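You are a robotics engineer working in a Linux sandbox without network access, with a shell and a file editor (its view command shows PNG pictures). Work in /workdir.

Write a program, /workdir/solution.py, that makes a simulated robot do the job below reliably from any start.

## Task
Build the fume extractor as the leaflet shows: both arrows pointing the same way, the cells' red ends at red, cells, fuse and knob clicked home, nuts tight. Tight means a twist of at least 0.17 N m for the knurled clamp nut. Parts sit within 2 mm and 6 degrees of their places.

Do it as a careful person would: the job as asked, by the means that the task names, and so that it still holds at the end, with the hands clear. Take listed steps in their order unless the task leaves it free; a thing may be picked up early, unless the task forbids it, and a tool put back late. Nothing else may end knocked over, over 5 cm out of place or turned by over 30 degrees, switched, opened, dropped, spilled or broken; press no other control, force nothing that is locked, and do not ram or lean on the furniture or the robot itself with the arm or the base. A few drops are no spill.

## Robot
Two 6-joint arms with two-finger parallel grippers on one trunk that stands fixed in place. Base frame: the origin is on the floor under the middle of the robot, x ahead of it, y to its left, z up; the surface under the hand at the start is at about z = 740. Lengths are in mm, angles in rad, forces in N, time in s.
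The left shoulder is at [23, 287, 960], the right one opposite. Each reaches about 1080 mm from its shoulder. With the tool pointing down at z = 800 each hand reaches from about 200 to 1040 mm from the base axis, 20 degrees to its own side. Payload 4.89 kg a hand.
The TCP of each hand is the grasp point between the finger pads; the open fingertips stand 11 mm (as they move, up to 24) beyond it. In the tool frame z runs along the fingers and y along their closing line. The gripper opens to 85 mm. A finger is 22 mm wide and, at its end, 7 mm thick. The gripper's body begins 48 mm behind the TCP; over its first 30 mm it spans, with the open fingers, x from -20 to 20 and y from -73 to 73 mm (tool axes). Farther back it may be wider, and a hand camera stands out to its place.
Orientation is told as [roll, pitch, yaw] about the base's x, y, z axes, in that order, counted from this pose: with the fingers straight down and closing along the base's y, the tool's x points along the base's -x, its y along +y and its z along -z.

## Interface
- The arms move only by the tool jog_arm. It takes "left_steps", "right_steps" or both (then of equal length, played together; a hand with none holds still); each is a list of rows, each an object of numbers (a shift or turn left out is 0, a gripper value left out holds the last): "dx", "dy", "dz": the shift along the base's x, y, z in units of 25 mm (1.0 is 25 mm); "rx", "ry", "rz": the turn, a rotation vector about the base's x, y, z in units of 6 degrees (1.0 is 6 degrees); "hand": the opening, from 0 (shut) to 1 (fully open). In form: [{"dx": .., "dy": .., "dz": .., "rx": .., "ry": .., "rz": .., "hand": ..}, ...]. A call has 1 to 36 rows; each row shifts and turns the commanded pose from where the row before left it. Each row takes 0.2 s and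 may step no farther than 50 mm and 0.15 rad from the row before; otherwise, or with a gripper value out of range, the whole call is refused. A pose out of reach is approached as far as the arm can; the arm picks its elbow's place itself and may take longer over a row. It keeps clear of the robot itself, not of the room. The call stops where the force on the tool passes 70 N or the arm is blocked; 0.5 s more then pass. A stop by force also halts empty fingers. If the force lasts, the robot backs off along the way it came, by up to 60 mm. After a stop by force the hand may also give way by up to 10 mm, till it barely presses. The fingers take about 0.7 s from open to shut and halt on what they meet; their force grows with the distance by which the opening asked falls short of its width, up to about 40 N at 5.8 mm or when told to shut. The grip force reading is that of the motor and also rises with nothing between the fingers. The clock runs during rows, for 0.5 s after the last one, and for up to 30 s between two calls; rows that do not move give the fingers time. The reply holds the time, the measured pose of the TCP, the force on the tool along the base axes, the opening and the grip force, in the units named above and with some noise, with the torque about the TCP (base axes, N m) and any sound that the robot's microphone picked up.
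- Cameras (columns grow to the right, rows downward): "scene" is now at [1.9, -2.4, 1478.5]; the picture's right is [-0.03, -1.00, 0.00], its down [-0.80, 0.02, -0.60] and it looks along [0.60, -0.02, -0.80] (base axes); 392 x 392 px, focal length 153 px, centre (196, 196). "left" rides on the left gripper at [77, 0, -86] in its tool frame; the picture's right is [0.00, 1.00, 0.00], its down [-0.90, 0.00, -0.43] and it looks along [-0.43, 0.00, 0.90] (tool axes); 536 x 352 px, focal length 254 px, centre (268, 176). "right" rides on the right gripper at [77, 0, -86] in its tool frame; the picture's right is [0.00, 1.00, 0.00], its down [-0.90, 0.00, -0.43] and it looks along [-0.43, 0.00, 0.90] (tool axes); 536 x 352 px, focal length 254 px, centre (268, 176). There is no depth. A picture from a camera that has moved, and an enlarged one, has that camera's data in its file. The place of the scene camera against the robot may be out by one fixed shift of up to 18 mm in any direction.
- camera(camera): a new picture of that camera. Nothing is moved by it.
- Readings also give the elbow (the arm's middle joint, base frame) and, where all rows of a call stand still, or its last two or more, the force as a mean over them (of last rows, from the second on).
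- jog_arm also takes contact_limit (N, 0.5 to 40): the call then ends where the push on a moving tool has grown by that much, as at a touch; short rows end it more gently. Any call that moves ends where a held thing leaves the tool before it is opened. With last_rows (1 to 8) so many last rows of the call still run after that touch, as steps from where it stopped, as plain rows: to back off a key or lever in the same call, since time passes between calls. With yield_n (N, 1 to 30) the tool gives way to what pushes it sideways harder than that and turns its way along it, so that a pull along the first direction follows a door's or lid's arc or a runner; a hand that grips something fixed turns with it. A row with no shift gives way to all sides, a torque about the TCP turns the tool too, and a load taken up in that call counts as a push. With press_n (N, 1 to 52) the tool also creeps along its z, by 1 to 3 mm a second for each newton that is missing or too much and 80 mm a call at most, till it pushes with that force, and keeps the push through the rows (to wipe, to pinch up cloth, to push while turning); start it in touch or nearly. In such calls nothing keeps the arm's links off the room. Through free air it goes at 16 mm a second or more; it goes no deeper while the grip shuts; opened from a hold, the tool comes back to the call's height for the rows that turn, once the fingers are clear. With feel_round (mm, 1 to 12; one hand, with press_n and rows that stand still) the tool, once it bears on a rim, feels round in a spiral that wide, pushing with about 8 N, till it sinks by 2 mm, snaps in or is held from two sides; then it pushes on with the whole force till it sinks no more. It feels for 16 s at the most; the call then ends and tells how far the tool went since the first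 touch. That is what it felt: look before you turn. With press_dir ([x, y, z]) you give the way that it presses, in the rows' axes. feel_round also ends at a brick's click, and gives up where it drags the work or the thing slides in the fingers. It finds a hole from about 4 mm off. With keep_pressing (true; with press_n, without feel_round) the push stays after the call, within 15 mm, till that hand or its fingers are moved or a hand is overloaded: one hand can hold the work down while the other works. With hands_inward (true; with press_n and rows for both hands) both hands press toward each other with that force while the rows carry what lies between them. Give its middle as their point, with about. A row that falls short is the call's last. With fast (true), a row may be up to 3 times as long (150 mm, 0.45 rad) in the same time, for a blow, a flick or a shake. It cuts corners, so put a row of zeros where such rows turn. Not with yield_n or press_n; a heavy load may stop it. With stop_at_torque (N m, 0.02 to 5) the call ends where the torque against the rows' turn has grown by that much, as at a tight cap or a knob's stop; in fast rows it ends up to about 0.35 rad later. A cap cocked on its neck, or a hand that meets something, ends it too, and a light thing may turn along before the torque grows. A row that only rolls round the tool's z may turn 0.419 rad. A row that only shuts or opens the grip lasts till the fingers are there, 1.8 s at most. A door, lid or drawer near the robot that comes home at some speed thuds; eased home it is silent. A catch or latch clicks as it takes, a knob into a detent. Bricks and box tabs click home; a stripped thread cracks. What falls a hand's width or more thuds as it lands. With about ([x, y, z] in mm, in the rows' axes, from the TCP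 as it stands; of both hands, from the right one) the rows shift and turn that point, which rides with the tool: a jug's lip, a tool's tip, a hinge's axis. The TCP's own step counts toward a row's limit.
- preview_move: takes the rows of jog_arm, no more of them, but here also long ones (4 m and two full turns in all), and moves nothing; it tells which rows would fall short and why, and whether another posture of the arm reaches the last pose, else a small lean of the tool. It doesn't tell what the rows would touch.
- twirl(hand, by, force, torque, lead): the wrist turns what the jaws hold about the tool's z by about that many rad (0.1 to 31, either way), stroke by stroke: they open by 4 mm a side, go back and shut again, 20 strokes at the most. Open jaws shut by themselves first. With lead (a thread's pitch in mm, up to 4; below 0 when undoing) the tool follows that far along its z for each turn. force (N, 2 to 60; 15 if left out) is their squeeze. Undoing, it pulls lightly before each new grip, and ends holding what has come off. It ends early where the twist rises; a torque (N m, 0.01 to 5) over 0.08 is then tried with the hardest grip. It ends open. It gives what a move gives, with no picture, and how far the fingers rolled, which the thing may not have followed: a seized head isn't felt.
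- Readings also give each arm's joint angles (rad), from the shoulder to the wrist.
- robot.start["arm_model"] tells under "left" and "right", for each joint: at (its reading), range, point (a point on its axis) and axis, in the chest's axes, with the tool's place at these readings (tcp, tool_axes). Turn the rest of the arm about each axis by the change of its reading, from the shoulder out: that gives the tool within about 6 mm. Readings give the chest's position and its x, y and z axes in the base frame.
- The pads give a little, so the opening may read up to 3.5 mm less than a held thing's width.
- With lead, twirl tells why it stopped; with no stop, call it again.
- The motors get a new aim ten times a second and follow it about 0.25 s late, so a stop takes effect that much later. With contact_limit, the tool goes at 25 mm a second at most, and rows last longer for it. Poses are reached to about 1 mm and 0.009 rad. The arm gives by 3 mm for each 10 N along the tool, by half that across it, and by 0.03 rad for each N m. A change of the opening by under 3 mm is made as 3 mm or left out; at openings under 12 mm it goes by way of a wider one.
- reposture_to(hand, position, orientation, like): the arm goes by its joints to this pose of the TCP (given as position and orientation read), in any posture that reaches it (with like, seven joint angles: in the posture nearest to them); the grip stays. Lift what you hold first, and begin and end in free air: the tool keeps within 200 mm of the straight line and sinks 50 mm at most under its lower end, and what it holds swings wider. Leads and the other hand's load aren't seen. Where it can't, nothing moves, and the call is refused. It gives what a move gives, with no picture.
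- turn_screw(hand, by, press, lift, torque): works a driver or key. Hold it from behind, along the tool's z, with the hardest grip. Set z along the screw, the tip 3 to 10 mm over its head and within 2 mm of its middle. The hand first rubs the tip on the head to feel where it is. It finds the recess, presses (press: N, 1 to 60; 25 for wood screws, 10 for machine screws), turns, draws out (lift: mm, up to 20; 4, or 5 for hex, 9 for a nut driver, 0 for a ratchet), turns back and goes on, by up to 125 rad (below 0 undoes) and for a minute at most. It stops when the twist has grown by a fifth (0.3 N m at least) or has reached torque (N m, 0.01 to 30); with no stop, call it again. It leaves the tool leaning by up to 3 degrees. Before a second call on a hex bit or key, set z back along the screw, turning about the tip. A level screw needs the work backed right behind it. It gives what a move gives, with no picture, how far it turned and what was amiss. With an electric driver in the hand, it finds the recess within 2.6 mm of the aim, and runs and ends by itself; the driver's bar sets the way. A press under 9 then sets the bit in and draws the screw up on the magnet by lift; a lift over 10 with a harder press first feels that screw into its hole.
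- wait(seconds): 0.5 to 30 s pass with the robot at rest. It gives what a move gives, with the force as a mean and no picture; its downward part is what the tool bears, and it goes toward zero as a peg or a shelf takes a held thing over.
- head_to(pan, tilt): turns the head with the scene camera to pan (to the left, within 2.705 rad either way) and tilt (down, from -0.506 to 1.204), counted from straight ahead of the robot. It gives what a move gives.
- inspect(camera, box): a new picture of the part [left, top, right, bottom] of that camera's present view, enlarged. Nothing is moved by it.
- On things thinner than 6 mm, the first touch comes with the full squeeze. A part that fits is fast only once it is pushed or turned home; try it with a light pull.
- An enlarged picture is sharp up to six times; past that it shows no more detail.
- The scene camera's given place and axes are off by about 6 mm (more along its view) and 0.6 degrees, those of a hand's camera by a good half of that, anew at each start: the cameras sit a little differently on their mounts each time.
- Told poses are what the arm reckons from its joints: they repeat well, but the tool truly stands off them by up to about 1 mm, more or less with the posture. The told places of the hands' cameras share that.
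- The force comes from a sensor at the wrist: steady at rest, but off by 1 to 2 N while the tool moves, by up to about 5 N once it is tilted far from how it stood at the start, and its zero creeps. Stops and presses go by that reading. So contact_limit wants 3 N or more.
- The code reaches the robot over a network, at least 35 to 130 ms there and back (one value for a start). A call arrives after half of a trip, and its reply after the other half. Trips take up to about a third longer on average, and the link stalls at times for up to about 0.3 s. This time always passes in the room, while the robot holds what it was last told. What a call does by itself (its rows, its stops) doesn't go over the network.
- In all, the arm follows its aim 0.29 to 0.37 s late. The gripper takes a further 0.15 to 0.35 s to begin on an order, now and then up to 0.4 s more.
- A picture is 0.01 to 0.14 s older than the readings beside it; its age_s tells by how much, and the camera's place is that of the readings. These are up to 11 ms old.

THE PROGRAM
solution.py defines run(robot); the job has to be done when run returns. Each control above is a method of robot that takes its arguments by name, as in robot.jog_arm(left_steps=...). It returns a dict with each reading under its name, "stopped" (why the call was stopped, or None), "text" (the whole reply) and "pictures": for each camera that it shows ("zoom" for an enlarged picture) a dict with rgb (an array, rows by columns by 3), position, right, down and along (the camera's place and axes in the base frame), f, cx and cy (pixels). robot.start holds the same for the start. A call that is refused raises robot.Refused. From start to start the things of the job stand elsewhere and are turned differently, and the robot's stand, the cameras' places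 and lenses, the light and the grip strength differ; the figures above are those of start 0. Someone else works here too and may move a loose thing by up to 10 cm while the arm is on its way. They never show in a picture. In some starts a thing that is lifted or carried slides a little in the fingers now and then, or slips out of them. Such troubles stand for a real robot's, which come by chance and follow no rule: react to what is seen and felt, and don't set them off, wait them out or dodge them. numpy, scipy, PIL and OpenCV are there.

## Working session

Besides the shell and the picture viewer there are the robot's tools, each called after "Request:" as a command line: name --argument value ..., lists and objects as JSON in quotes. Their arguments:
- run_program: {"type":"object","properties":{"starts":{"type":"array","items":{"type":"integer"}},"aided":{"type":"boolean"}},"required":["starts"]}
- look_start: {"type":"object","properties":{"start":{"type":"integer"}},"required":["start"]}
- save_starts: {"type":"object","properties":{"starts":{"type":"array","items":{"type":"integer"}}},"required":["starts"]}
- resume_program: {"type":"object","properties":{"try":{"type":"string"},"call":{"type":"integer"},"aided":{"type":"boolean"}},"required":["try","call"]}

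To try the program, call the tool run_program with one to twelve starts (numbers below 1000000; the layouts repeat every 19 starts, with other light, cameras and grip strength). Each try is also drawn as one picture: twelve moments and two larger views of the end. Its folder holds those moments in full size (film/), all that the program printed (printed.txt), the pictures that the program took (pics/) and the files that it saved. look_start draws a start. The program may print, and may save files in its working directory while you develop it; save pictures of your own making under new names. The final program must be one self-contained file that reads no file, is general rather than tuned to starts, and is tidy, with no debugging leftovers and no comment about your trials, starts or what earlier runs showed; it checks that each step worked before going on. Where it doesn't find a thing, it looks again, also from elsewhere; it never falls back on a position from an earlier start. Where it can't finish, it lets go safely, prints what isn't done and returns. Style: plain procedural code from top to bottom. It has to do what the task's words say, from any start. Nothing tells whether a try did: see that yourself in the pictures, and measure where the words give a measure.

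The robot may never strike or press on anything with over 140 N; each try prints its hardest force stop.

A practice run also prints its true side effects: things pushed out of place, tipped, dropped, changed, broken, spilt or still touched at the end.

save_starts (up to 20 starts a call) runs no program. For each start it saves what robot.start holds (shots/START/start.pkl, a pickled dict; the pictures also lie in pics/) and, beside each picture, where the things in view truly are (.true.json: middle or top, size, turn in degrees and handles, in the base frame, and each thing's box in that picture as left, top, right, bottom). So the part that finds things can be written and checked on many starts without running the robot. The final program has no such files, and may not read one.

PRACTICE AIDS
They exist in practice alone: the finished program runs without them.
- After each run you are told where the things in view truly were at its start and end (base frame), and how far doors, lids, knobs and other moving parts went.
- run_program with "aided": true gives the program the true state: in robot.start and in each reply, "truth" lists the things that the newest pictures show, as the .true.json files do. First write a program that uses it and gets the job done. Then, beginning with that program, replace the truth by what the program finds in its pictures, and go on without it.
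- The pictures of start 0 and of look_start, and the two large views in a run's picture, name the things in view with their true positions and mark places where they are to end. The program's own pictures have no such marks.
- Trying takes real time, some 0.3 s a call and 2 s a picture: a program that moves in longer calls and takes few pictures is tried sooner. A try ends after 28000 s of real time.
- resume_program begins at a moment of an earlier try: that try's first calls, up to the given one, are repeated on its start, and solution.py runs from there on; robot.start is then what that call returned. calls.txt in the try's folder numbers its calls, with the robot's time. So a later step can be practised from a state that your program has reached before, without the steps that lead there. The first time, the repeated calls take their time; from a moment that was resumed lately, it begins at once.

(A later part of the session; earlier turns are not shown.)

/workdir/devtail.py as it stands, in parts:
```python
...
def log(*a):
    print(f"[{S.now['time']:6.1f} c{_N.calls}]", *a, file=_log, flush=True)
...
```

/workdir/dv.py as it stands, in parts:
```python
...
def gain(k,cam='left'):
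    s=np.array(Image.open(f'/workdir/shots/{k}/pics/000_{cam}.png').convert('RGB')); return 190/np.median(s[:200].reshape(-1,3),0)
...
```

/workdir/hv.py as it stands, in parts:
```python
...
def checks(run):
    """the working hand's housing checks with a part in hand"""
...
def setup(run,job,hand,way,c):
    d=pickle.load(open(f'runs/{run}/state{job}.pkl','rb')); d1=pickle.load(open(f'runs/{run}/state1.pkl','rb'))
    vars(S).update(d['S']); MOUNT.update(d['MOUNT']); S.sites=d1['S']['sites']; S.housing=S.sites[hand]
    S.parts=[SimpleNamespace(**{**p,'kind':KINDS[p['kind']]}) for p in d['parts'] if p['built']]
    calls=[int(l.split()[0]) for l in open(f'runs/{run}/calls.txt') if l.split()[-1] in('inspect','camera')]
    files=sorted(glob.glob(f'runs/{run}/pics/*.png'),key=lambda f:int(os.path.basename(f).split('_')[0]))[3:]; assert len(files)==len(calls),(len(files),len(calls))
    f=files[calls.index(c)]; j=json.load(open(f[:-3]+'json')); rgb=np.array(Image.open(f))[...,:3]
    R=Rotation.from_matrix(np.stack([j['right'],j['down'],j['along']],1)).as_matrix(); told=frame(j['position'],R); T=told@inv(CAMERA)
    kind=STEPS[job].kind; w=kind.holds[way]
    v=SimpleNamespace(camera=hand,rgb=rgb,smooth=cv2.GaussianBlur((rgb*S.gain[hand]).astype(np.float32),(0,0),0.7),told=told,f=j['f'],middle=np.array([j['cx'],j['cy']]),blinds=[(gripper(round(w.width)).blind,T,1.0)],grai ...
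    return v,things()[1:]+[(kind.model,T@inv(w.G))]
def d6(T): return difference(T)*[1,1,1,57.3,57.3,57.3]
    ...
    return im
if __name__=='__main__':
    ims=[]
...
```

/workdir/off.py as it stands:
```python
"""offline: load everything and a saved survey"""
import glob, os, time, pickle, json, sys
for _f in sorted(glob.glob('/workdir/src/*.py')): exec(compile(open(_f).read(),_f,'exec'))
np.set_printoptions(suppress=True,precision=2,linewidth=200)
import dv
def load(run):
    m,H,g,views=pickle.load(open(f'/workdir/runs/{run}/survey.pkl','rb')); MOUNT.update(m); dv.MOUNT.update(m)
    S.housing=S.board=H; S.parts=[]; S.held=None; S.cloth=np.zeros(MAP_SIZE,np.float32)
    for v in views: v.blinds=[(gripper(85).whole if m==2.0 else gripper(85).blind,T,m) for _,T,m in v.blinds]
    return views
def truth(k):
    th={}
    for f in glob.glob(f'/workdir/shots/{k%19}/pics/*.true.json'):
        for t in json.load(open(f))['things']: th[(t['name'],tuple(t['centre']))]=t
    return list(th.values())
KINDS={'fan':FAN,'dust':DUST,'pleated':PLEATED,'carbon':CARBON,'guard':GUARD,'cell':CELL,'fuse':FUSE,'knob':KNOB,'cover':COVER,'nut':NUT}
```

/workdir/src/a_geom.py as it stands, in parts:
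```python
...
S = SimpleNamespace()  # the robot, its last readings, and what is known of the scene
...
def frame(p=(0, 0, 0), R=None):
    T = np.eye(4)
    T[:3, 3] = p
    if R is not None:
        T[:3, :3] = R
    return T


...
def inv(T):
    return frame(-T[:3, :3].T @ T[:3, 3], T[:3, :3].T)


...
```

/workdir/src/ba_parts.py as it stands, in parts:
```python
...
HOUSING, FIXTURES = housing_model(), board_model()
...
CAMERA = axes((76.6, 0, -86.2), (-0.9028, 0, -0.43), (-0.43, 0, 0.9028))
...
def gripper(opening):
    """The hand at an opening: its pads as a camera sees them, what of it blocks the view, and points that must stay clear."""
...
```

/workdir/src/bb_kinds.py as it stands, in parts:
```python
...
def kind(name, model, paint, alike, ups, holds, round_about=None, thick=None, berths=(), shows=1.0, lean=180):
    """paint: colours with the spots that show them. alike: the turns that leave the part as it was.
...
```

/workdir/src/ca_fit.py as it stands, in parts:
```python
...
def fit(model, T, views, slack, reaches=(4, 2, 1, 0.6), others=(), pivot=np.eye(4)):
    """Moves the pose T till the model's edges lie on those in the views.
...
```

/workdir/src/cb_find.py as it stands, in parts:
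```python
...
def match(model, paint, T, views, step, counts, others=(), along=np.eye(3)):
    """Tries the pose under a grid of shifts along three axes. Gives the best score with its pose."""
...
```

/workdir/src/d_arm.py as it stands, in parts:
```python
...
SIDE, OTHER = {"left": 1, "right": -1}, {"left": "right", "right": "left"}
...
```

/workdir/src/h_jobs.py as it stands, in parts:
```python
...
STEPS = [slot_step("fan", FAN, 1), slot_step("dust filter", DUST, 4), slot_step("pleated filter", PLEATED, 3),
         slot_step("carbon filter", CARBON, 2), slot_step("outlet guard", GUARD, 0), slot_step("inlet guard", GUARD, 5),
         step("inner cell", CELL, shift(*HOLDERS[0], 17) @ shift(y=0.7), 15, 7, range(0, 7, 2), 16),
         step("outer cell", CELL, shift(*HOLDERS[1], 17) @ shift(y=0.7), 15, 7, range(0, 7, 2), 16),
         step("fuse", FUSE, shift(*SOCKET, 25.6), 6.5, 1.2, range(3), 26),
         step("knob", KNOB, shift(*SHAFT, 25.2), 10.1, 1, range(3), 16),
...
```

View /tmp/m.jpg

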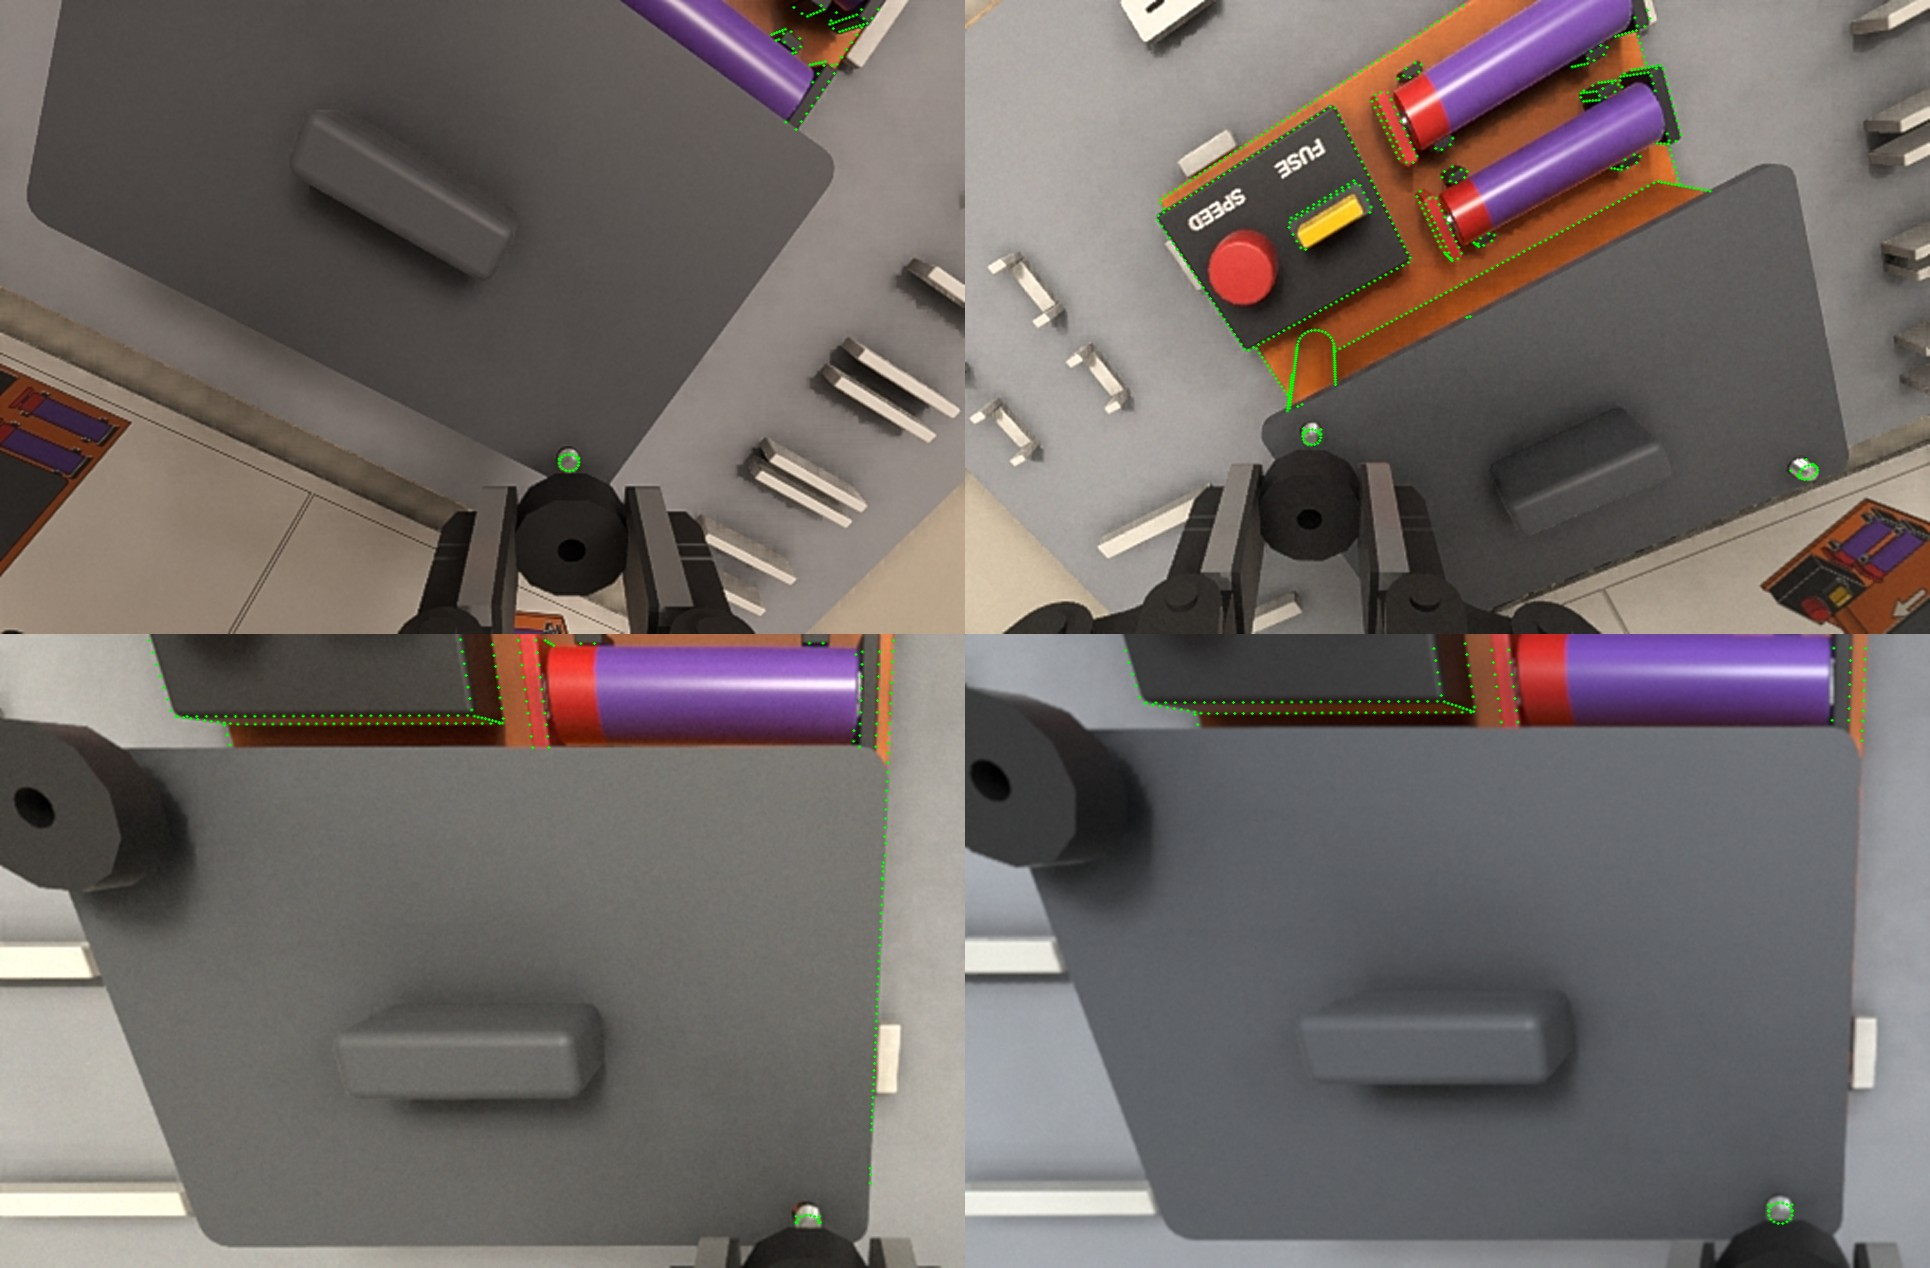

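```bash
cd /workdir && cat > hv2.py <<'E'
exec(open('/workdir/hv.py').read().split("if __name__")[0])
def pic(run,c,hand):
    calls=[int(l.split()[0]) for l in open(f'runs/{run}/calls.txt') if l.split()[-1] in('inspect','camera')]
    files=sorted(glob.glob(f'runs/{run}/pics/*.png'),key=lambda f:int(os.path.basename(f).split('_')[0]))[3:]
    f=files[calls.index(c)]; j=json.load(open(f[:-3]+'json')); rgb=np.array(Image.open(f))[...,:3]
    R=Rotation.from_matrix(np.stack([j['right'],j['down'],j['along']],1)).as_matrix(); told=frame(j['position'],R)
    return SimpleNamespace(camera=hand,rgb=rgb,smooth=cv2.GaussianBlur((rgb*S.gain[hand]).astype(np.float32),(0,0),0.7),told=told,f=j['f'],middle=np.array([j['cx'],j['cy']]),blinds=[(gripper(85).blind,told@inv(CAMERA),1.0)],grain=3.0,maps={})
def flat(T): d=d6(T); return f'{d[0]:5.2f} {d[1]:5.2f} {d[2]:5.2f} {d[5]:5.2f}'
for run in sys.argv[1:]:
    marks={}; play=np.eye(4); last=None; print(run)
    for job,hand,way,c in checks(run):
        if (job,hand)==last: continue
        last=job,hand
        v,o=setup(run,job,hand,way,c); w=OTHER[hand]
        try: sv=pic(run,c+2,w)
        except ValueError: continue
        sv.blinds.append((gripper(round(STEPS[job].kind.holds[way].width)).whole,v.told@inv(CAMERA),1.0))
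        if w not in marks:
            r=match(HOUSING,(),S.housing,[sv],1.5,(4,4,4),o)[1]; marks[w]=fit(HOUSING,r,[sv],(3,3,3,.3,.3,.3),(2.5,1.5,1,.6),o).T@inv(play)
        r=match(HOUSING,(),marks[w]@play,[sv],1.0,(4,4,0),o)[1]
        a=fit(HOUSING,r,[sv],(2,2,.002,.001,.001,1),(2.5,1.5,1,.6),o); play=inv(marks[w])@a.T
        n0=fit(HOUSING,S.sites[hand],[v],(0.07,0.07,0.05,0.02,0.02,0.04),(2.5,1.5,1,.6),o)
        n1=fit(HOUSING,S.sites[hand]@play,[v],(0.07,0.07,0.05,0.02,0.02,0.04),(2.5,1.5,1,.6),o)
        n2=fit(HOUSING,S.sites[hand]@play,[v],(0.3,0.3,0.15,0.02,0.02,0.1),(2.5,1.5,1,.6),o)
        I=inv(S.sites[hand])
        print(f'{STEPS[job].name[:9]:9s} {hand[0]} aside {a.support:.2f} {flat(play)} | n{n0.count:5d} old {n0.support:.2f} {flat(I@n0.T)} | new {n1.support:.2f} {flat(I@n1.T)} | loose {n2.support:.2f} {flat(I@n2.T)}')
E
python3 hv2.py 024_start65 024_start64 024_start56 024_start69
```

```text
024_start65
dust filt l aside 0.66  0.00 -0.00 -0.00  0.00 | n 1740 old 0.78 -0.29 -0.07 -0.05 -0.00 | new 0.78 -0.29 -0.07 -0.05 -0.00 | loose 0.79 -0.35 -0.09 -0.12  0.01
pleated f l aside 0.66 -0.02 -0.02 -0.00 -0.04 | n 1675 old 0.78 -0.05  0.03 -0.04 -0.02 | new 0.78 -0.06  0.03 -0.04 -0.03 | loose 0.78 -0.04  0.03 -0.15 -0.02
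carbon fi l aside 0.68  0.01  0.01 -0.00 -0.04 | n 1689 old 0.74 -0.07  0.11 -0.05 -0.02 | new 0.74 -0.06  0.12 -0.05 -0.04 | loose 0.75 -0.06  0.19 -0.24 -0.05
outlet gu l aside 0.69 -0.04 -0.04 -0.00 -0.03 | n 1691 old 0.74 -0.05 -0.27 -0.05 -0.03 | new 0.75 -0.07 -0.29 -0.05 -0.05 | loose 0.76 -0.08 -0.39 -0.12 -0.06
inlet gua l aside 0.62 -0.04 -0.16 -0.00 -0.04 | n 1549 old 0.78 -0.17  0.06 -0.06 -0.03 | new 0.78 -0.18  0.02 -0.06 -0.05 | loose 0.79 -0.20  0.06 -0.19 -0.05
inner cel r aside 0.63 -0.05 -0.15 -0.00 -0.05 | n 1042 old 0.74 -0.14  0.03 -0.09 -0.01 | new 0.74 -0.17 -0.07 -0.07 -0.06 | loose 0.76 -0.16  0.05 -0.19 -0.05
outer cel r aside 0.64 -0.11  0.09 -0.00 -0.08 | n 1100 old 0.72 -0.23  0.05 -0.10 -0.03 | new 0.73 -0.27  0.08 -0.09 -0.09 | loose 0.74 -0.33  0.08 -0.14 -0.09
fuse      r aside 0.67 -0.06  0.10 -0.00 -0.12 | n  682 old 0.73  0.00  0.15  0.07 -0.03 | new 0.74 -0.05  0.19  0.05 -0.13 | loose 0.75  0.02  0.27  0.11 -0.10
knob      r aside 0.66  0.09  0.15 -0.00 -0.13 | n  815 old 0.63 -0.14  0.02 -0.01 -0.03 | new 0.61 -0.05  0.09 -0.03 -0.12 | loose 0.64 -0.29 -0.03  0.05 -0.08
cover     r aside 0.62  0.12  0.41 -0.00 -0.11 | n  365 old 0.72  0.08  0.06 -0.01 -0.02 | new 0.69  0.16  0.32 -0.02 -0.09 | loose 0.75  0.26  0.12  0.00 -0.09
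near nut  l aside 0.66  0.26  0.30 -0.00 -0.09 | n  630 old 0.71 -0.07 -0.06 -0.01 -0.03 | new 0.61  0.10  0.18 -0.01 -0.09 | loose 0.73 -0.15 -0.15  0.01 -0.14
far nut   r aside 0.63  0.42  0.35 -0.00 -0.17 | n   93 old 0.47  0.01  0.01  0.00 -0.01 | new 0.67  0.41  0.34 -0.00 -0.16 | loose 0.71  0.31  0.26  0.02 -0.13
024_start64
dust filt l aside 0.69  0.00  0.00 -0.00  0.00 | n 1738 old 0.75 -0.05  0.11 -0.02 -0.00 | new 0.75 -0.05  0.11 -0.02  0.00 | loose 0.75 -0.06  0.13 -0.05  0.00
pleated f l aside 0.69 -0.04 -0.18 -0.00 -0.03 | n 1697 old 0.74 -0.13 -0.02 -0.05 -0.01 | new 0.74 -0.14 -0.07 -0.05 -0.02 | loose 0.75 -0.13 -0.03 -0.25 -0.02
carbon fi l aside 0.69 -0.01  0.26 -0.00  0.07 | n 1761 old 0.70 -0.06  0.18 -0.04  0.02 | new 0.71 -0.05  0.29 -0.05  0.05 | loose 0.72 -0.03  0.33 -0.24  0.04
outlet gu l aside 0.72  0.07  0.31 -0.00  0.02 | n 1681 old 0.72 -0.10  0.25  0.02 -0.01 | new 0.73 -0.06  0.36 -0.01  0.01 | loose 0.74 -0.10  0.38 -0.03 -0.02
inlet gua l aside 0.66  0.14  0.26 -0.00  0.04 | n 1474 old 0.72  0.01  0.43 -0.08  0.02 | new 0.75  0.04  0.54 -0.08  0.02 | loose 0.78  0.04  0.64 -0.27  0.02
inner cel r aside 0.62  0.13  0.27 -0.00  0.02 | n 1156 old 0.75  0.20 -0.17  0.04 -0.04 | new 0.71  0.26  0.01  0.02 -0.00 | loose 0.77  0.30 -0.28  0.03 -0.12
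outer cel r aside 0.60  0.28  0.47 -0.00  0.01 | n 1141 old 0.73  0.16 -0.08  0.04 -0.04 | new 0.68  0.33  0.23 -0.01  0.00 | loose 0.74  0.31 -0.09 -0.02 -0.11
fuse      r aside 0.62  0.35  0.55 -0.00 -0.02 | n  718 old 0.71  0.07 -0.06  0.04 -0.00 | new 0.63  0.40  0.39  0.02  0.03 | loose 0.79  0.66 -0.09 -0.02 -0.08
knob      r aside 0.63  0.42  0.61 -0.00  0.01 | n  841 old 0.64  0.01  0.03  0.03 -0.03 | new 0.56  0.35  0.40 -0.04  0.02 | loose 0.65  0.06  0.07  0.10 -0.09
cover     r aside 0.57  0.32  0.68 -0.00  0.05 | n  465 old 0.50  0.07 -0.05 -0.03  0.02 | new 0.45  0.33  0.68 -0.01  0.05 | loose 0.65  0.45 -0.34 -0.03 -0.04
near nut  l aside 0.68  0.53  0.12 -0.00 -0.13 | n  700 old 0.62  0.11 -0.10  0.01  0.01 | new 0.66  0.46 -0.05 -0.00 -0.13 | loose 0.73  0.39 -0.34  0.01 -0.20
far nut   l aside 0.64  0.02 -0.48 -0.00 -0.06 | n  237 old 0.76  0.06  0.06 -0.00  0.01 | new 0.53  0.07 -0.47 -0.00 -0.05 | loose 0.81  0.23  0.19 -0.01  0.01
024_start56
dust filt l aside 0.69  0.00  0.00 -0.00  0.00 | n 1658 old 0.74  0.05 -0.06 -0.01 -0.01 | new 0.74  0.05 -0.06 -0.01 -0.01 | loose 0.74  0.07 -0.08 -0.06 -0.02
pleated f l aside 0.70  0.07 -0.07 -0.00 -0.06 | n 1637 old 0.73  0.08 -0.02 -0.04 -0.04 | new 0.73  0.10 -0.04 -0.04 -0.06 | loose 0.74  0.13 -0.03 -0.21 -0.06
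carbon fi l aside 0.70  0.15  0.01 -0.00 -0.05 | n 1723 old 0.71  0.10 -0.11 -0.03 -0.04 | new 0.72  0.13 -0.11 -0.03 -0.06 | loose 0.72  0.13 -0.17 -0.16 -0.08
outlet gu l aside 0.72  0.13 -0.03 -0.00 -0.06 | n 1628 old 0.72  0.18 -0.19 -0.02 -0.07 | new 0.73  0.20 -0.20 -0.02 -0.09 | loose 0.73  0.21 -0.30 -0.04 -0.10
inlet gua l aside 0.67  0.04 -0.13 -0.00 -0.06 | n 1462 old 0.75  0.08  0.02  0.01 -0.04 | new 0.74  0.10 -0.04 -0.01 -0.07 | loose 0.75  0.12  0.02 -0.00 -0.08
inner cel r aside 0.56  0.04 -0.14 -0.00 -0.07 | n 1174 old 0.75  0.12 -0.13 -0.02 -0.02 | new 0.76  0.13 -0.19 -0.02 -0.07 | loose 0.77  0.21 -0.21 -0.11 -0.09
outer cel r aside 0.57  0.11  0.08 -0.00 -0.09 | n 1175 old 0.72  0.14  0.06  0.01 -0.01 | new 0.73  0.21  0.09 -0.02 -0.09 | loose 0.75  0.41  0.15 -0.20 -0.10
fuse      r aside 0.58  0.21  0.12 -0.00 -0.11 | n 1140 old 0.68  0.02  0.21  0.02 -0.02 | new 0.70  0.17  0.29 -0.01 -0.12 | loose 0.71  0.22  0.39 -0.08 -0.12
knob      r aside 0.58  0.50  0.28 -0.00 -0.12 | n  809 old 0.64  0.16  0.03  0.02 -0.01 | new 0.66  0.43  0.19 -0.03 -0.11 | loose 0.66  0.37  0.13 -0.05 -0.10
cover     r aside 0.54  0.30  0.43 -0.00 -0.14 | n  455 old 0.53  0.05  0.12 -0.00 -0.02 | new 0.71  0.39  0.37 -0.01 -0.14 | loose 0.74  0.66  0.28  0.07 -0.18
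near nut  l aside 0.70  0.28  0.17 -0.00 -0.15 | n  649 old 0.46  0.10  0.09  0.00  0.00 | new 0.65  0.47  0.14  0.00 -0.15 | loose 0.72  0.73  0.05 -0.04 -0.23
far nut   l aside 0.66 -0.38 -0.43 -0.00 -0.31 | n  153 old 0.68  0.05  0.02 -0.00  0.00 | new 0.40 -0.41 -0.41 -0.00 -0.31 | loose 0.61 -0.49  0.08 -0.02 -0.33
024_start69
dust filt l aside 0.62  0.00 -0.00 -0.00 -0.00 | n 1684 old 0.79  0.19 -0.15  0.00 -0.01 | new 0.79  0.19 -0.15  0.00 -0.01 | loose 0.79  0.26 -0.20 -0.09 -0.02
pleated f l aside 0.64 -0.01 -0.25 -0.00 -0.15 | n 1682 old 0.79  0.02 -0.37  0.01 -0.08 | new 0.80  0.02 -0.41  0.00 -0.12 | loose 0.80  0.03 -0.46 -0.02 -0.09
carbon fi l aside 0.64  0.09 -0.16  0.00 -0.15 | n 1757 old 0.76  0.20 -0.36  0.01 -0.09 | new 0.76  0.22 -0.38 -0.00 -0.13 | loose 0.77  0.25 -0.45 -0.02 -0.10
outlet gu l aside 0.67  0.05 -0.11  0.00 -0.12 | n 1706 old 0.74  0.03 -0.37 -0.06 -0.07 | new 0.75  0.02 -0.40 -0.05 -0.11 | loose 0.76  0.02 -0.50 -0.13 -0.10
inlet gua l aside 0.60  0.07 -0.15  0.00 -0.11 | n 1511 old 0.79  0.26 -0.17  0.04 -0.04 | new 0.79  0.28 -0.21  0.04 -0.09 | loose 0.80  0.34 -0.24  0.04 -0.08
inner cel r aside 0.66  0.08 -0.16 -0.00 -0.11 | n 1209 old 0.72 -0.14 -0.05 -0.07 -0.03 | new 0.72 -0.10 -0.11 -0.08 -0.11 | loose 0.73 -0.19 -0.09 -0.15 -0.10
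outer cel r aside 0.66  0.08  0.46 -0.00 -0.20 | n 1196 old 0.68 -0.13  0.11 -0.07 -0.05 | new 0.69 -0.06  0.31 -0.10 -0.20 | loose 0.71 -0.10  0.23 -0.22 -0.20
fuse      l aside 0.66  0.11  0.64 -0.00 -0.29 | n  703 old 0.64  0.01  0.16  0.04 -0.02 | new 0.74  0.16  0.56  0.01 -0.28 | loose 0.75  0.31  0.52 -0.01 -0.27
knob      r aside 0.66 -0.53  0.07 -0.00 -0.26 | n  835 old 0.50 -0.20  0.10 -0.01 -0.06 | new 0.62 -0.58  0.05 -0.01 -0.26 | loose 0.62 -0.62  0.02 -0.01 -0.25
cover     r aside 0.63 -0.36  0.26 -0.00 -0.26 | n  458 old 0.49 -0.03  0.02  0.01 -0.02 | new 0.61 -0.36  0.26  0.01 -0.27 | loose 0.62 -0.33  0.21  0.08 -0.29
near nut  r aside 0.62 -0.37  0.41 -0.00 -0.19 | n 1110 old 0.53 -0.19  0.04 -0.01 -0.00 | new 0.59 -0.46  0.23 -0.03 -0.19 | loose 0.66 -0.67 -0.10  0.07 -0.31
far nut   l aside 0.59 -1.10 -0.55 -0.00 -0.13 | n  703 old 0.47 -0.01 -0.14  0.02  0.01 | new 0.48 -1.04 -0.58  0.00 -0.11 | loose 0.64 -0.15 -0.75 -0.08 -0.06
```

```bash
cd /workdir && cat > hv3.py <<'E'
exec(open('/workdir/hv2.py').read().split("for run in sys")[0])
for run in sys.argv[1:]:
    print(run)
    for job,hand,way,c in checks(run):
        if job<9 or way>=len(STEPS[job].kind.holds): continue
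        try: v,o=setup(run,job,hand,way,c)
        except Exception as e: continue
        I=inv(S.sites[hand]); r=[fit(HOUSING,S.sites[hand],[v],sl,(2.5,1.5,1,.6),o) for sl in ((0.07,0.07,0.05,0.02,0.02,0.04),(0.2,0.2,0.08,0.02,0.02,0.1),(0.4,0.4,0.1,0.02,0.02,0.15))]
        print(f'{STEPS[job].name[:9]:9s} {hand[0]} n{r[0].count:5d} '+' | '.join(f'{n.support:.2f} {flat(I@n.T)}' for n in r))
E
python3 hv3.py 024_start64 024_start56 024_start69 024_start60 024_start72 022_start55
```

```text
024_start64
knob      r n  841 0.64  0.01  0.03  0.03 -0.03 | 0.65  0.05  0.05  0.05 -0.09 | 0.65  0.05  0.05  0.07 -0.10
knob      r n  695 0.63  0.06 -0.14  0.01 -0.02 | 0.66  0.12 -0.25  0.04 -0.11 | 0.66  0.12 -0.27  0.06 -0.13
knob      r n  660 0.65 -0.01 -0.05  0.01 -0.04 | 0.66 -0.03 -0.09  0.03 -0.12 | 0.66 -0.03 -0.09  0.04 -0.14
knob      r n  712 0.66  0.02 -0.12  0.00 -0.04 | 0.68  0.03 -0.21  0.03 -0.14 | 0.68  0.03 -0.22  0.04 -0.16
knob      r n  725 0.66  0.05 -0.18 -0.00 -0.03 | 0.68  0.06 -0.32  0.02 -0.11 | 0.69  0.06 -0.35  0.03 -0.13
cover     r n  465 0.50  0.07 -0.05 -0.03  0.02 | 0.66  0.40 -0.39 -0.03 -0.07 | 0.69  0.49 -0.55  0.01 -0.13
cover     r n  470 0.53  0.06 -0.04 -0.02  0.01 | 0.65  0.42 -0.20 -0.02 -0.08 | 0.66  0.50 -0.26 -0.00 -0.11
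cover     r n  479 0.54  0.09 -0.04 -0.03  0.02 | 0.65  0.34 -0.37 -0.03 -0.05 | 0.66  0.38 -0.43 -0.01 -0.08
cover     r n  485 0.66  0.09 -0.01 -0.01 -0.02 | 0.72  0.33 -0.08  0.01 -0.11 | 0.72  0.38 -0.10  0.03 -0.13
near nut  l n  700 0.62  0.11 -0.10  0.01  0.01 | 0.72  0.34 -0.31  0.02 -0.16 | 0.73  0.37 -0.35  0.01 -0.19
near nut  l n  643 0.64  0.12 -0.08  0.01 -0.00 | 0.73  0.33 -0.27  0.00 -0.13 | 0.73  0.36 -0.31 -0.01 -0.17
far nut   l n  237 0.76  0.06  0.06 -0.00  0.01 | 0.81  0.18  0.21 -0.00  0.06 | 0.82  0.21  0.24 -0.00  0.06
far nut   l n  159 0.84  0.05 -0.00 -0.00  0.01 | 0.85  0.13 -0.01 -0.01  0.00 | 0.85  0.17 -0.02 -0.01 -0.03
far nut   l n  214 0.78  0.05  0.01 -0.00  0.00 | 0.80  0.14  0.03 -0.01 -0.04 | 0.81  0.19  0.03 -0.02 -0.09
far nut   l n  210 0.71  0.04  0.00 -0.00  0.00 | 0.81  0.33  0.01 -0.01 -0.01 | 0.82  0.40 -0.00 -0.01 -0.06
far nut   l n  210 0.71  0.03  0.02 -0.00  0.01 | 0.83  0.36  0.05 -0.01  0.01 | 0.83  0.43  0.06 -0.01 -0.03
024_start56
knob      r n  809 0.64  0.16  0.03  0.02 -0.01 | 0.66  0.31  0.10  0.01 -0.06 | 0.66  0.33  0.11 -0.01 -0.07
knob      r n  711 0.66  0.14 -0.03  0.02 -0.00 | 0.70  0.36  0.03  0.01 -0.07 | 0.70  0.40  0.04 -0.02 -0.09
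knob      r n  708 0.56  0.14 -0.06  0.02  0.01 | 0.70  0.62  0.04  0.04 -0.07 | 0.70  0.68  0.06  0.01 -0.10
knob      r n  706 0.59  0.15 -0.08  0.02  0.01 | 0.70  0.57 -0.01  0.03 -0.08 | 0.70  0.62  0.01  0.01 -0.11
knob      r n  708 0.64  0.15 -0.04  0.02  0.01 | 0.69  0.42  0.02  0.03 -0.08 | 0.70  0.47  0.03  0.01 -0.10
cover     r n  455 0.53  0.05  0.12 -0.00 -0.02 | 0.74  0.54  0.25 -0.00 -0.13 | 0.74  0.65  0.26  0.04 -0.17
cover     r n  497 0.53  0.04  0.16  0.01 -0.04 | 0.75  0.64  0.26 -0.00 -0.13 | 0.76  0.72  0.27  0.04 -0.15
cover     r n  491 0.43  0.02  0.09  0.00 -0.02 | 0.71  0.73  0.33 -0.01 -0.14 | 0.71  0.83  0.34  0.03 -0.15
near nut  l n  649 0.46  0.10  0.09  0.00  0.00 | 0.71  0.68  0.05  0.00 -0.18 | 0.72  0.73  0.04 -0.02 -0.22
near nut  l n  626 0.55  0.16  0.09  0.00  0.01 | 0.72  0.54  0.12  0.01 -0.17 | 0.73  0.59  0.13 -0.02 -0.20
near nut  l n  629 0.54  0.14  0.07  0.00  0.01 | 0.73  0.56  0.10 -0.00 -0.19 | 0.74  0.60  0.11 -0.02 -0.23
near nut  l n  624 0.59  0.16  0.06  0.00  0.00 | 0.72  0.50  0.04 -0.00 -0.15 | 0.72  0.53  0.03 -0.03 -0.18
far nut   l n  153 0.68  0.05  0.02 -0.00  0.00 | 0.79  0.22  0.22 -0.01 -0.01 | 0.81  0.31  0.25 -0.01 -0.08
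far nut   l n  116 0.71  0.03  0.01 -0.00  0.00 | 0.77  0.17  0.05 -0.00  0.00 | 0.80  0.26  0.07 -0.00 -0.03
far nut   l n  117 0.72  0.05  0.01 -0.00  0.01 | 0.83  0.24  0.08 -0.01  0.01 | 0.84  0.32  0.10 -0.00 -0.04
024_start69
knob      r n  835 0.50 -0.20  0.10 -0.01 -0.06 | 0.62 -0.57  0.04 -0.01 -0.18 | 0.62 -0.62  0.02  0.00 -0.21
knob      r n  674 0.40  0.05  0.08  0.01  0.01 | 0.63 -0.85  0.02 -0.03 -0.17 | 0.64 -0.92 -0.00 -0.02 -0.20
cover     r n  458 0.49 -0.03  0.02  0.01 -0.02 | 0.60 -0.28  0.11  0.04 -0.17 | 0.61 -0.33  0.16  0.05 -0.22
cover     r n  572 0.61 -0.03  0.09  0.03 -0.05 | 0.64 -0.13  0.13  0.04 -0.14 | 0.65 -0.15  0.14  0.03 -0.17
cover     r n  489 0.57 -0.04  0.08  0.02 -0.04 | 0.60 -0.15  0.10  0.03 -0.13 | 0.61 -0.17  0.08  0.02 -0.17
near nut  r n 1110 0.53 -0.19  0.04 -0.01 -0.00 | 0.64 -0.55 -0.05  0.00 -0.20 | 0.66 -0.67 -0.12  0.05 -0.31
near nut  r n 1066 0.55 -0.20  0.15  0.00 -0.03 | 0.65 -0.45  0.22 -0.01 -0.17 | 0.66 -0.51  0.21  0.01 -0.24
near nut  r n 1064 0.54 -0.22  0.17  0.00 -0.03 | 0.65 -0.54  0.25 -0.00 -0.19 | 0.65 -0.55  0.25 -0.00 -0.22
near nut  r n 1067 0.54 -0.22  0.08 -0.01  0.00 | 0.65 -0.56  0.03 -0.02 -0.16 | 0.66 -0.62 -0.01  0.00 -0.22
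far nut   l n  703 0.47 -0.01 -0.14  0.02  0.01 | 0.64 -0.06 -0.67  0.00 -0.01 | 0.64 -0.07 -0.74 -0.01 -0.03
far nut   l n  178 0.72 -0.01 -0.05  0.00 -0.00 | 0.84 -0.03 -0.29  0.00 -0.01 | 0.86  0.00 -0.40 -0.00 -0.08
far nut   l n  171 0.62  0.08 -0.03 -0.00  0.02 | 0.87  0.20 -0.35  0.00  0.01 | 0.89  0.28 -0.44 -0.00 -0.05
024_start60
knob      r n  851 0.55  0.09  0.02  0.02 -0.00 | 0.59  0.24  0.13  0.04 -0.10 | 0.59  0.30  0.16  0.05 -0.14
knob      r n  678 0.52  0.10  0.04  0.02  0.00 | 0.59  0.32  0.21  0.05 -0.13 | 0.59  0.39  0.24  0.05 -0.18
knob      r n  722 0.57 -0.05  0.11  0.01 -0.03 | 0.60  0.01  0.25  0.04 -0.13 | 0.60  0.03  0.27  0.04 -0.16
knob      r n  718 0.59  0.03  0.00  0.01 -0.02 | 0.60  0.13  0.05  0.03 -0.12 | 0.61  0.15  0.06  0.03 -0.15
knob      r n  708 0.55 -0.09  0.17  0.01 -0.03 | 0.61 -0.08  0.38  0.03 -0.12 | 0.61 -0.08  0.40  0.04 -0.15
cover     r n  301 0.52  0.04  0.09 -0.01 -0.01 | 0.65  0.29  0.23 -0.01 -0.09 | 0.67  0.39  0.25  0.00 -0.13
cover     r n  373 0.35  0.03  0.06 -0.00 -0.00 | 0.57  0.36  0.43 -0.02 -0.08 | 0.60  0.54  0.52  0.00 -0.13
cover     r n  395 0.30  0.02  0.04 -0.00 -0.00 | 0.56  0.41  0.54 -0.02 -0.04 | 0.59  0.53  0.69  0.01 -0.05
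cover     r n  386 0.43  0.04  0.09 -0.00 -0.01 | 0.59  0.38  0.31 -0.02 -0.07 | 0.61  0.49  0.39  0.00 -0.11
cover     r n  393 0.35  0.04  0.04 -0.01 -0.00 | 0.54  0.35  0.45 -0.02 -0.07 | 0.56  0.46  0.60 -0.01 -0.09
cover     r n  379 0.44  0.03  0.07  0.00 -0.01 | 0.58  0.35  0.30 -0.02 -0.06 | 0.60  0.49  0.37 -0.00 -0.08
cover     r n  382 0.51  0.03  0.05 -0.01 -0.02 | 0.58  0.12  0.24  0.01 -0.08 | 0.60  0.18  0.27  0.02 -0.14
cover     r n  385 0.37  0.03  0.08 -0.00 -0.01 | 0.60  0.39  0.39 -0.02 -0.10 | 0.62  0.58  0.48 -0.00 -0.14
near nut  l n  707 0.69  0.06  0.06  0.01 -0.05 | 0.71  0.10  0.10 -0.00 -0.15 | 0.72  0.11  0.10 -0.01 -0.17
near nut  l n  694 0.68  0.17  0.12  0.01 -0.04 | 0.75  0.34  0.18  0.02 -0.15 | 0.76  0.36  0.19  0.01 -0.17
far nut   l n  737 0.61  0.09  0.01 -0.02 -0.03 | 0.66  0.27  0.01 -0.03 -0.18 | 0.68  0.32  0.01 -0.02 -0.25
far nut   l n  683 0.46  0.03  0.04 -0.02 -0.01 | 0.61  0.47  0.13 -0.06 -0.16 | 0.63  0.56  0.11 -0.05 -0.26
far nut   l n  687 0.50  0.11  0.11 -0.02  0.02 | 0.64  0.43  0.31 -0.05 -0.16 | 0.65  0.51  0.34 -0.04 -0.24
far nut   l n  687 0.52  0.04  0.02 -0.02 -0.01 | 0.61  0.38  0.05 -0.05 -0.18 | 0.63  0.47  0.05 -0.05 -0.26
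far nut   l n  687 0.46  0.03  0.04 -0.01 -0.01 | 0.62  0.58  0.05 -0.06 -0.16 | 0.64  0.69  0.07 -0.07 -0.27
024_start72
knob      r n  897 0.59 -0.03 -0.11 -0.00 -0.01 | 0.60 -0.12 -0.22  0.02 -0.05 | 0.60 -0.14 -0.25  0.05 -0.06
knob      r n  742 0.58 -0.11 -0.06 -0.02 -0.02 | 0.62 -0.29 -0.15 -0.00 -0.06 | 0.62 -0.32 -0.17  0.01 -0.07
cover     r n  544 0.52  0.08 -0.06 -0.02  0.02 | 0.60  0.25 -0.34 -0.02 -0.08 | 0.62  0.31 -0.41 -0.01 -0.13
cover     r n  563 0.50  0.07 -0.04 -0.02  0.00 | 0.60  0.31 -0.37 -0.02 -0.06 | 0.62  0.41 -0.45  0.00 -0.10
cover     r n  563 0.57  0.05 -0.04 -0.02 -0.00 | 0.61  0.17 -0.21 -0.01 -0.05 | 0.61  0.23 -0.24  0.00 -0.07
cover     r n  557 0.53  0.04 -0.12 -0.02  0.02 | 0.62  0.35 -0.30 -0.03 -0.02 | 0.64  0.47 -0.39 -0.02 -0.09
cover     r n  584 0.56  0.09 -0.05 -0.02 -0.00 | 0.63  0.33 -0.22 -0.02 -0.05 | 0.64  0.39 -0.27 -0.01 -0.07
near nut  l n  654 0.73  0.10 -0.12  0.01 -0.03 | 0.76  0.18 -0.24  0.03 -0.10 | 0.76  0.19 -0.26  0.04 -0.12
near nut  l n  631 0.75  0.17 -0.06  0.01 -0.02 | 0.79  0.32 -0.13  0.01 -0.09 | 0.79  0.33 -0.14  0.01 -0.10
far nut   r n  120 0.50 -0.00 -0.02 -0.00  0.00 | 0.56 -0.01 -0.15 -0.01  0.02 | 0.63  0.03 -0.41 -0.00  0.01
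far nut   r n   99 0.65 -0.00 -0.03 -0.00  0.01 | 0.69  0.01 -0.16 -0.01  0.02 | 0.70  0.05 -0.22 -0.00  0.01
far nut   r n   94 0.55 -0.01 -0.01 -0.00  0.01 | 0.65 -0.04 -0.21 -0.01  0.05 | 0.66 -0.06 -0.30 -0.00  0.04
far nut   r n   96 0.59  0.00 -0.01 -0.00  0.00 | 0.65  0.03 -0.16 -0.01  0.02 | 0.66  0.06 -0.29 -0.01  0.01
far nut   r n   93 0.62 -0.01 -0.02 -0.00  0.01 | 0.64 -0.05 -0.13 -0.00  0.03 | 0.65 -0.07 -0.17 -0.00  0.02
022_start55
knob      r n  856 0.66 -0.09  0.14  0.01 -0.03 | 0.67 -0.10  0.19  0.02 -0.08 | 0.67 -0.10  0.20  0.03 -0.09
knob      r n  771 0.67  0.04  0.07  0.02 -0.03 | 0.68  0.11  0.13  0.03 -0.10 | 0.69  0.12  0.15  0.02 -0.12
cover     r n  511 0.60  0.07  0.17 -0.01 -0.01 | 0.73  0.26  0.41  0.01 -0.08 | 0.74  0.31  0.43  0.03 -0.09
cover     r n  570 0.33  0.06  0.06 -0.01 -0.00 | 0.66  0.49  0.63  0.00 -0.11 | 0.70  0.55  0.74  0.03 -0.15
cover     r n  567 0.52  0.05  0.12  0.00 -0.01 | 0.70  0.50  0.36 -0.01 -0.09 | 0.71  0.56  0.38  0.01 -0.10
cover     r n  558 0.44  0.06  0.14 -0.00 -0.01 | 0.71  0.49  0.55 -0.00 -0.10 | 0.72  0.57  0.59  0.01 -0.12
cover     r n  564 0.57  0.05  0.15 -0.01 -0.00 | 0.68  0.20  0.43  0.03 -0.12 | 0.70  0.22  0.49  0.05 -0.15
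near nut  l n  642 0.50  0.20  0.07  0.02 -0.01 | 0.72  0.56  0.40 -0.00 -0.13 | 0.72  0.59  0.45 -0.01 -0.14
near nut  l n  633 0.55  0.16  0.06  0.01 -0.01 | 0.71  0.36  0.40  0.01 -0.15 | 0.71  0.38  0.45  0.00 -0.17
near nut  l n  614 0.36  0.13  0.01  0.01 -0.00 | 0.73  0.59  0.66 -0.01 -0.14 | 0.73  0.64  0.75 -0.03 -0.15
far nut   l n  648 0.32  0.01  0.04 -0.01  0.00 | 0.57  0.08  0.68 -0.03 -0.05 | 0.59  0.11  0.76 -0.03 -0.08
far nut   l n  600 0.34 -0.01  0.03 -0.00 -0.01 | 0.63  0.06  0.76 -0.04 -0.06 | 0.64  0.06  0.82 -0.03 -0.09
far nut   l n  611 0.38  0.01  0.10 -0.02 -0.01 | 0.61  0.13  0.62 -0.03 -0.04 | 0.61  0.17  0.69 -0.02 -0.07
far nut   l n  617 0.28  0.02  0.01 -0.00  0.00 | 0.57  0.30  0.73 -0.03 -0.04 | 0.58  0.34  0.79 -0.03 -0.08
```

```bash
cd /workdir && cat > fs.py <<'E'
import re,glob,numpy as np,collections
D=[];W=collections.defaultdict(list)
for f in sorted(glob.glob('runs/017_*/log.txt')+glob.glob('runs/02[24]*/log.txt')):
    F=None;base=None;inl=False;last=None;tk=None
    for l in open(f):
        m=re.search(r'F=\[(.*?)\]',l)
        if m: F=np.array(m[1].split(','),float); last=l
        if '>> take' in l: tk=l.split('take ')[1].strip(); b0=None; prev=None
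        if tk and m:
            if "'contact_limit': 10" in l and b0 is None: b0=prev
            prev=F
        if '<< take True' in l and b0 is not None: W[tk].append(F[2]-b0[2])
        if '<< take' in l: tk=None
        if '>> put_in' in l: base=None; kind=l.split('put_in ')[1].strip()
        if '>> line_up' in l:
            if base is None: base=F
            inl=True
        if inl and '] hold ' in l: D.append((np.linalg.norm(F-base),f[5:16],kind,l[:15],F-base))
        if '<< line_up' in l: inl=False
d=np.array([x[0] for x in D if '024_start65' not in x[1]]); print(len(d),np.percentile(d,[50,90,99,100]))
for x in D:
    if x[0]>2.2: print(*x)
for k,v in W.items(): print(k,len(v),np.percentile(v,[0,50,100]).round(1))
E
python3 fs.py
```

```text
597 [0.59160798 1.03440804 1.49310533 1.8627936 ]
3.916631205513228 024_start65 nut [1040.2 c584] h [ 2.5 -3.  -0.3]
8.324662155306964 024_start65 nut [1043.6 c589] h [ 0.1 -6.5 -5.2]
14.914422550001726 024_start65 nut [1047.2 c594] h [  7.8 -11.6   5.2]
25.24915840181609 024_start65 nut [1050.6 c599] h [ 17.6 -12.6  13. ]
14.275503493747602 024_start65 nut [1056.5 c606] h [11.5 -7.7  3.5]
22.985430167825882 024_start65 nut [1060.1 c611] h [18.8 -9.2  9.5]
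15.4722331936925 024_start65 nut [1063.6 c616] h [12.1 -7.3  6.3]
11.381124724736127 024_start65 nut [1067.1 c621] h [ 8.9 -6.6  2.6]
5.054700782440045 024_start65 nut [1073.1 c628] h [-1.3 -4.5 -1.9]
8.030566605165541 024_start65 nut [1076.5 c633] h [-5.1 -5.8 -2.2]
12.429400629153445 024_start65 nut [1079.9 c638] h [-3.2 -7.6 -9.3]
fan 26 [-1.9 -1.1 -0.1]
dust filter 21 [-1.2 -0.4  0.1]
pleated filter 20 [-1.7 -0.6  0.8]
carbon filter 18 [-1.1 -0.5  0.1]
wire guard 40 [-1.2 -0.5  0. ]
cell 35 [-1.7 -0.9  0.1]
fuse 26 [-1.1 -0.5  0.2]
knob 20 [-1.5 -0.3  0.3]
cover 23 [-2.1 -1.3 -0.6]
nut 46 [-1.2 -0.4  0.8]
```

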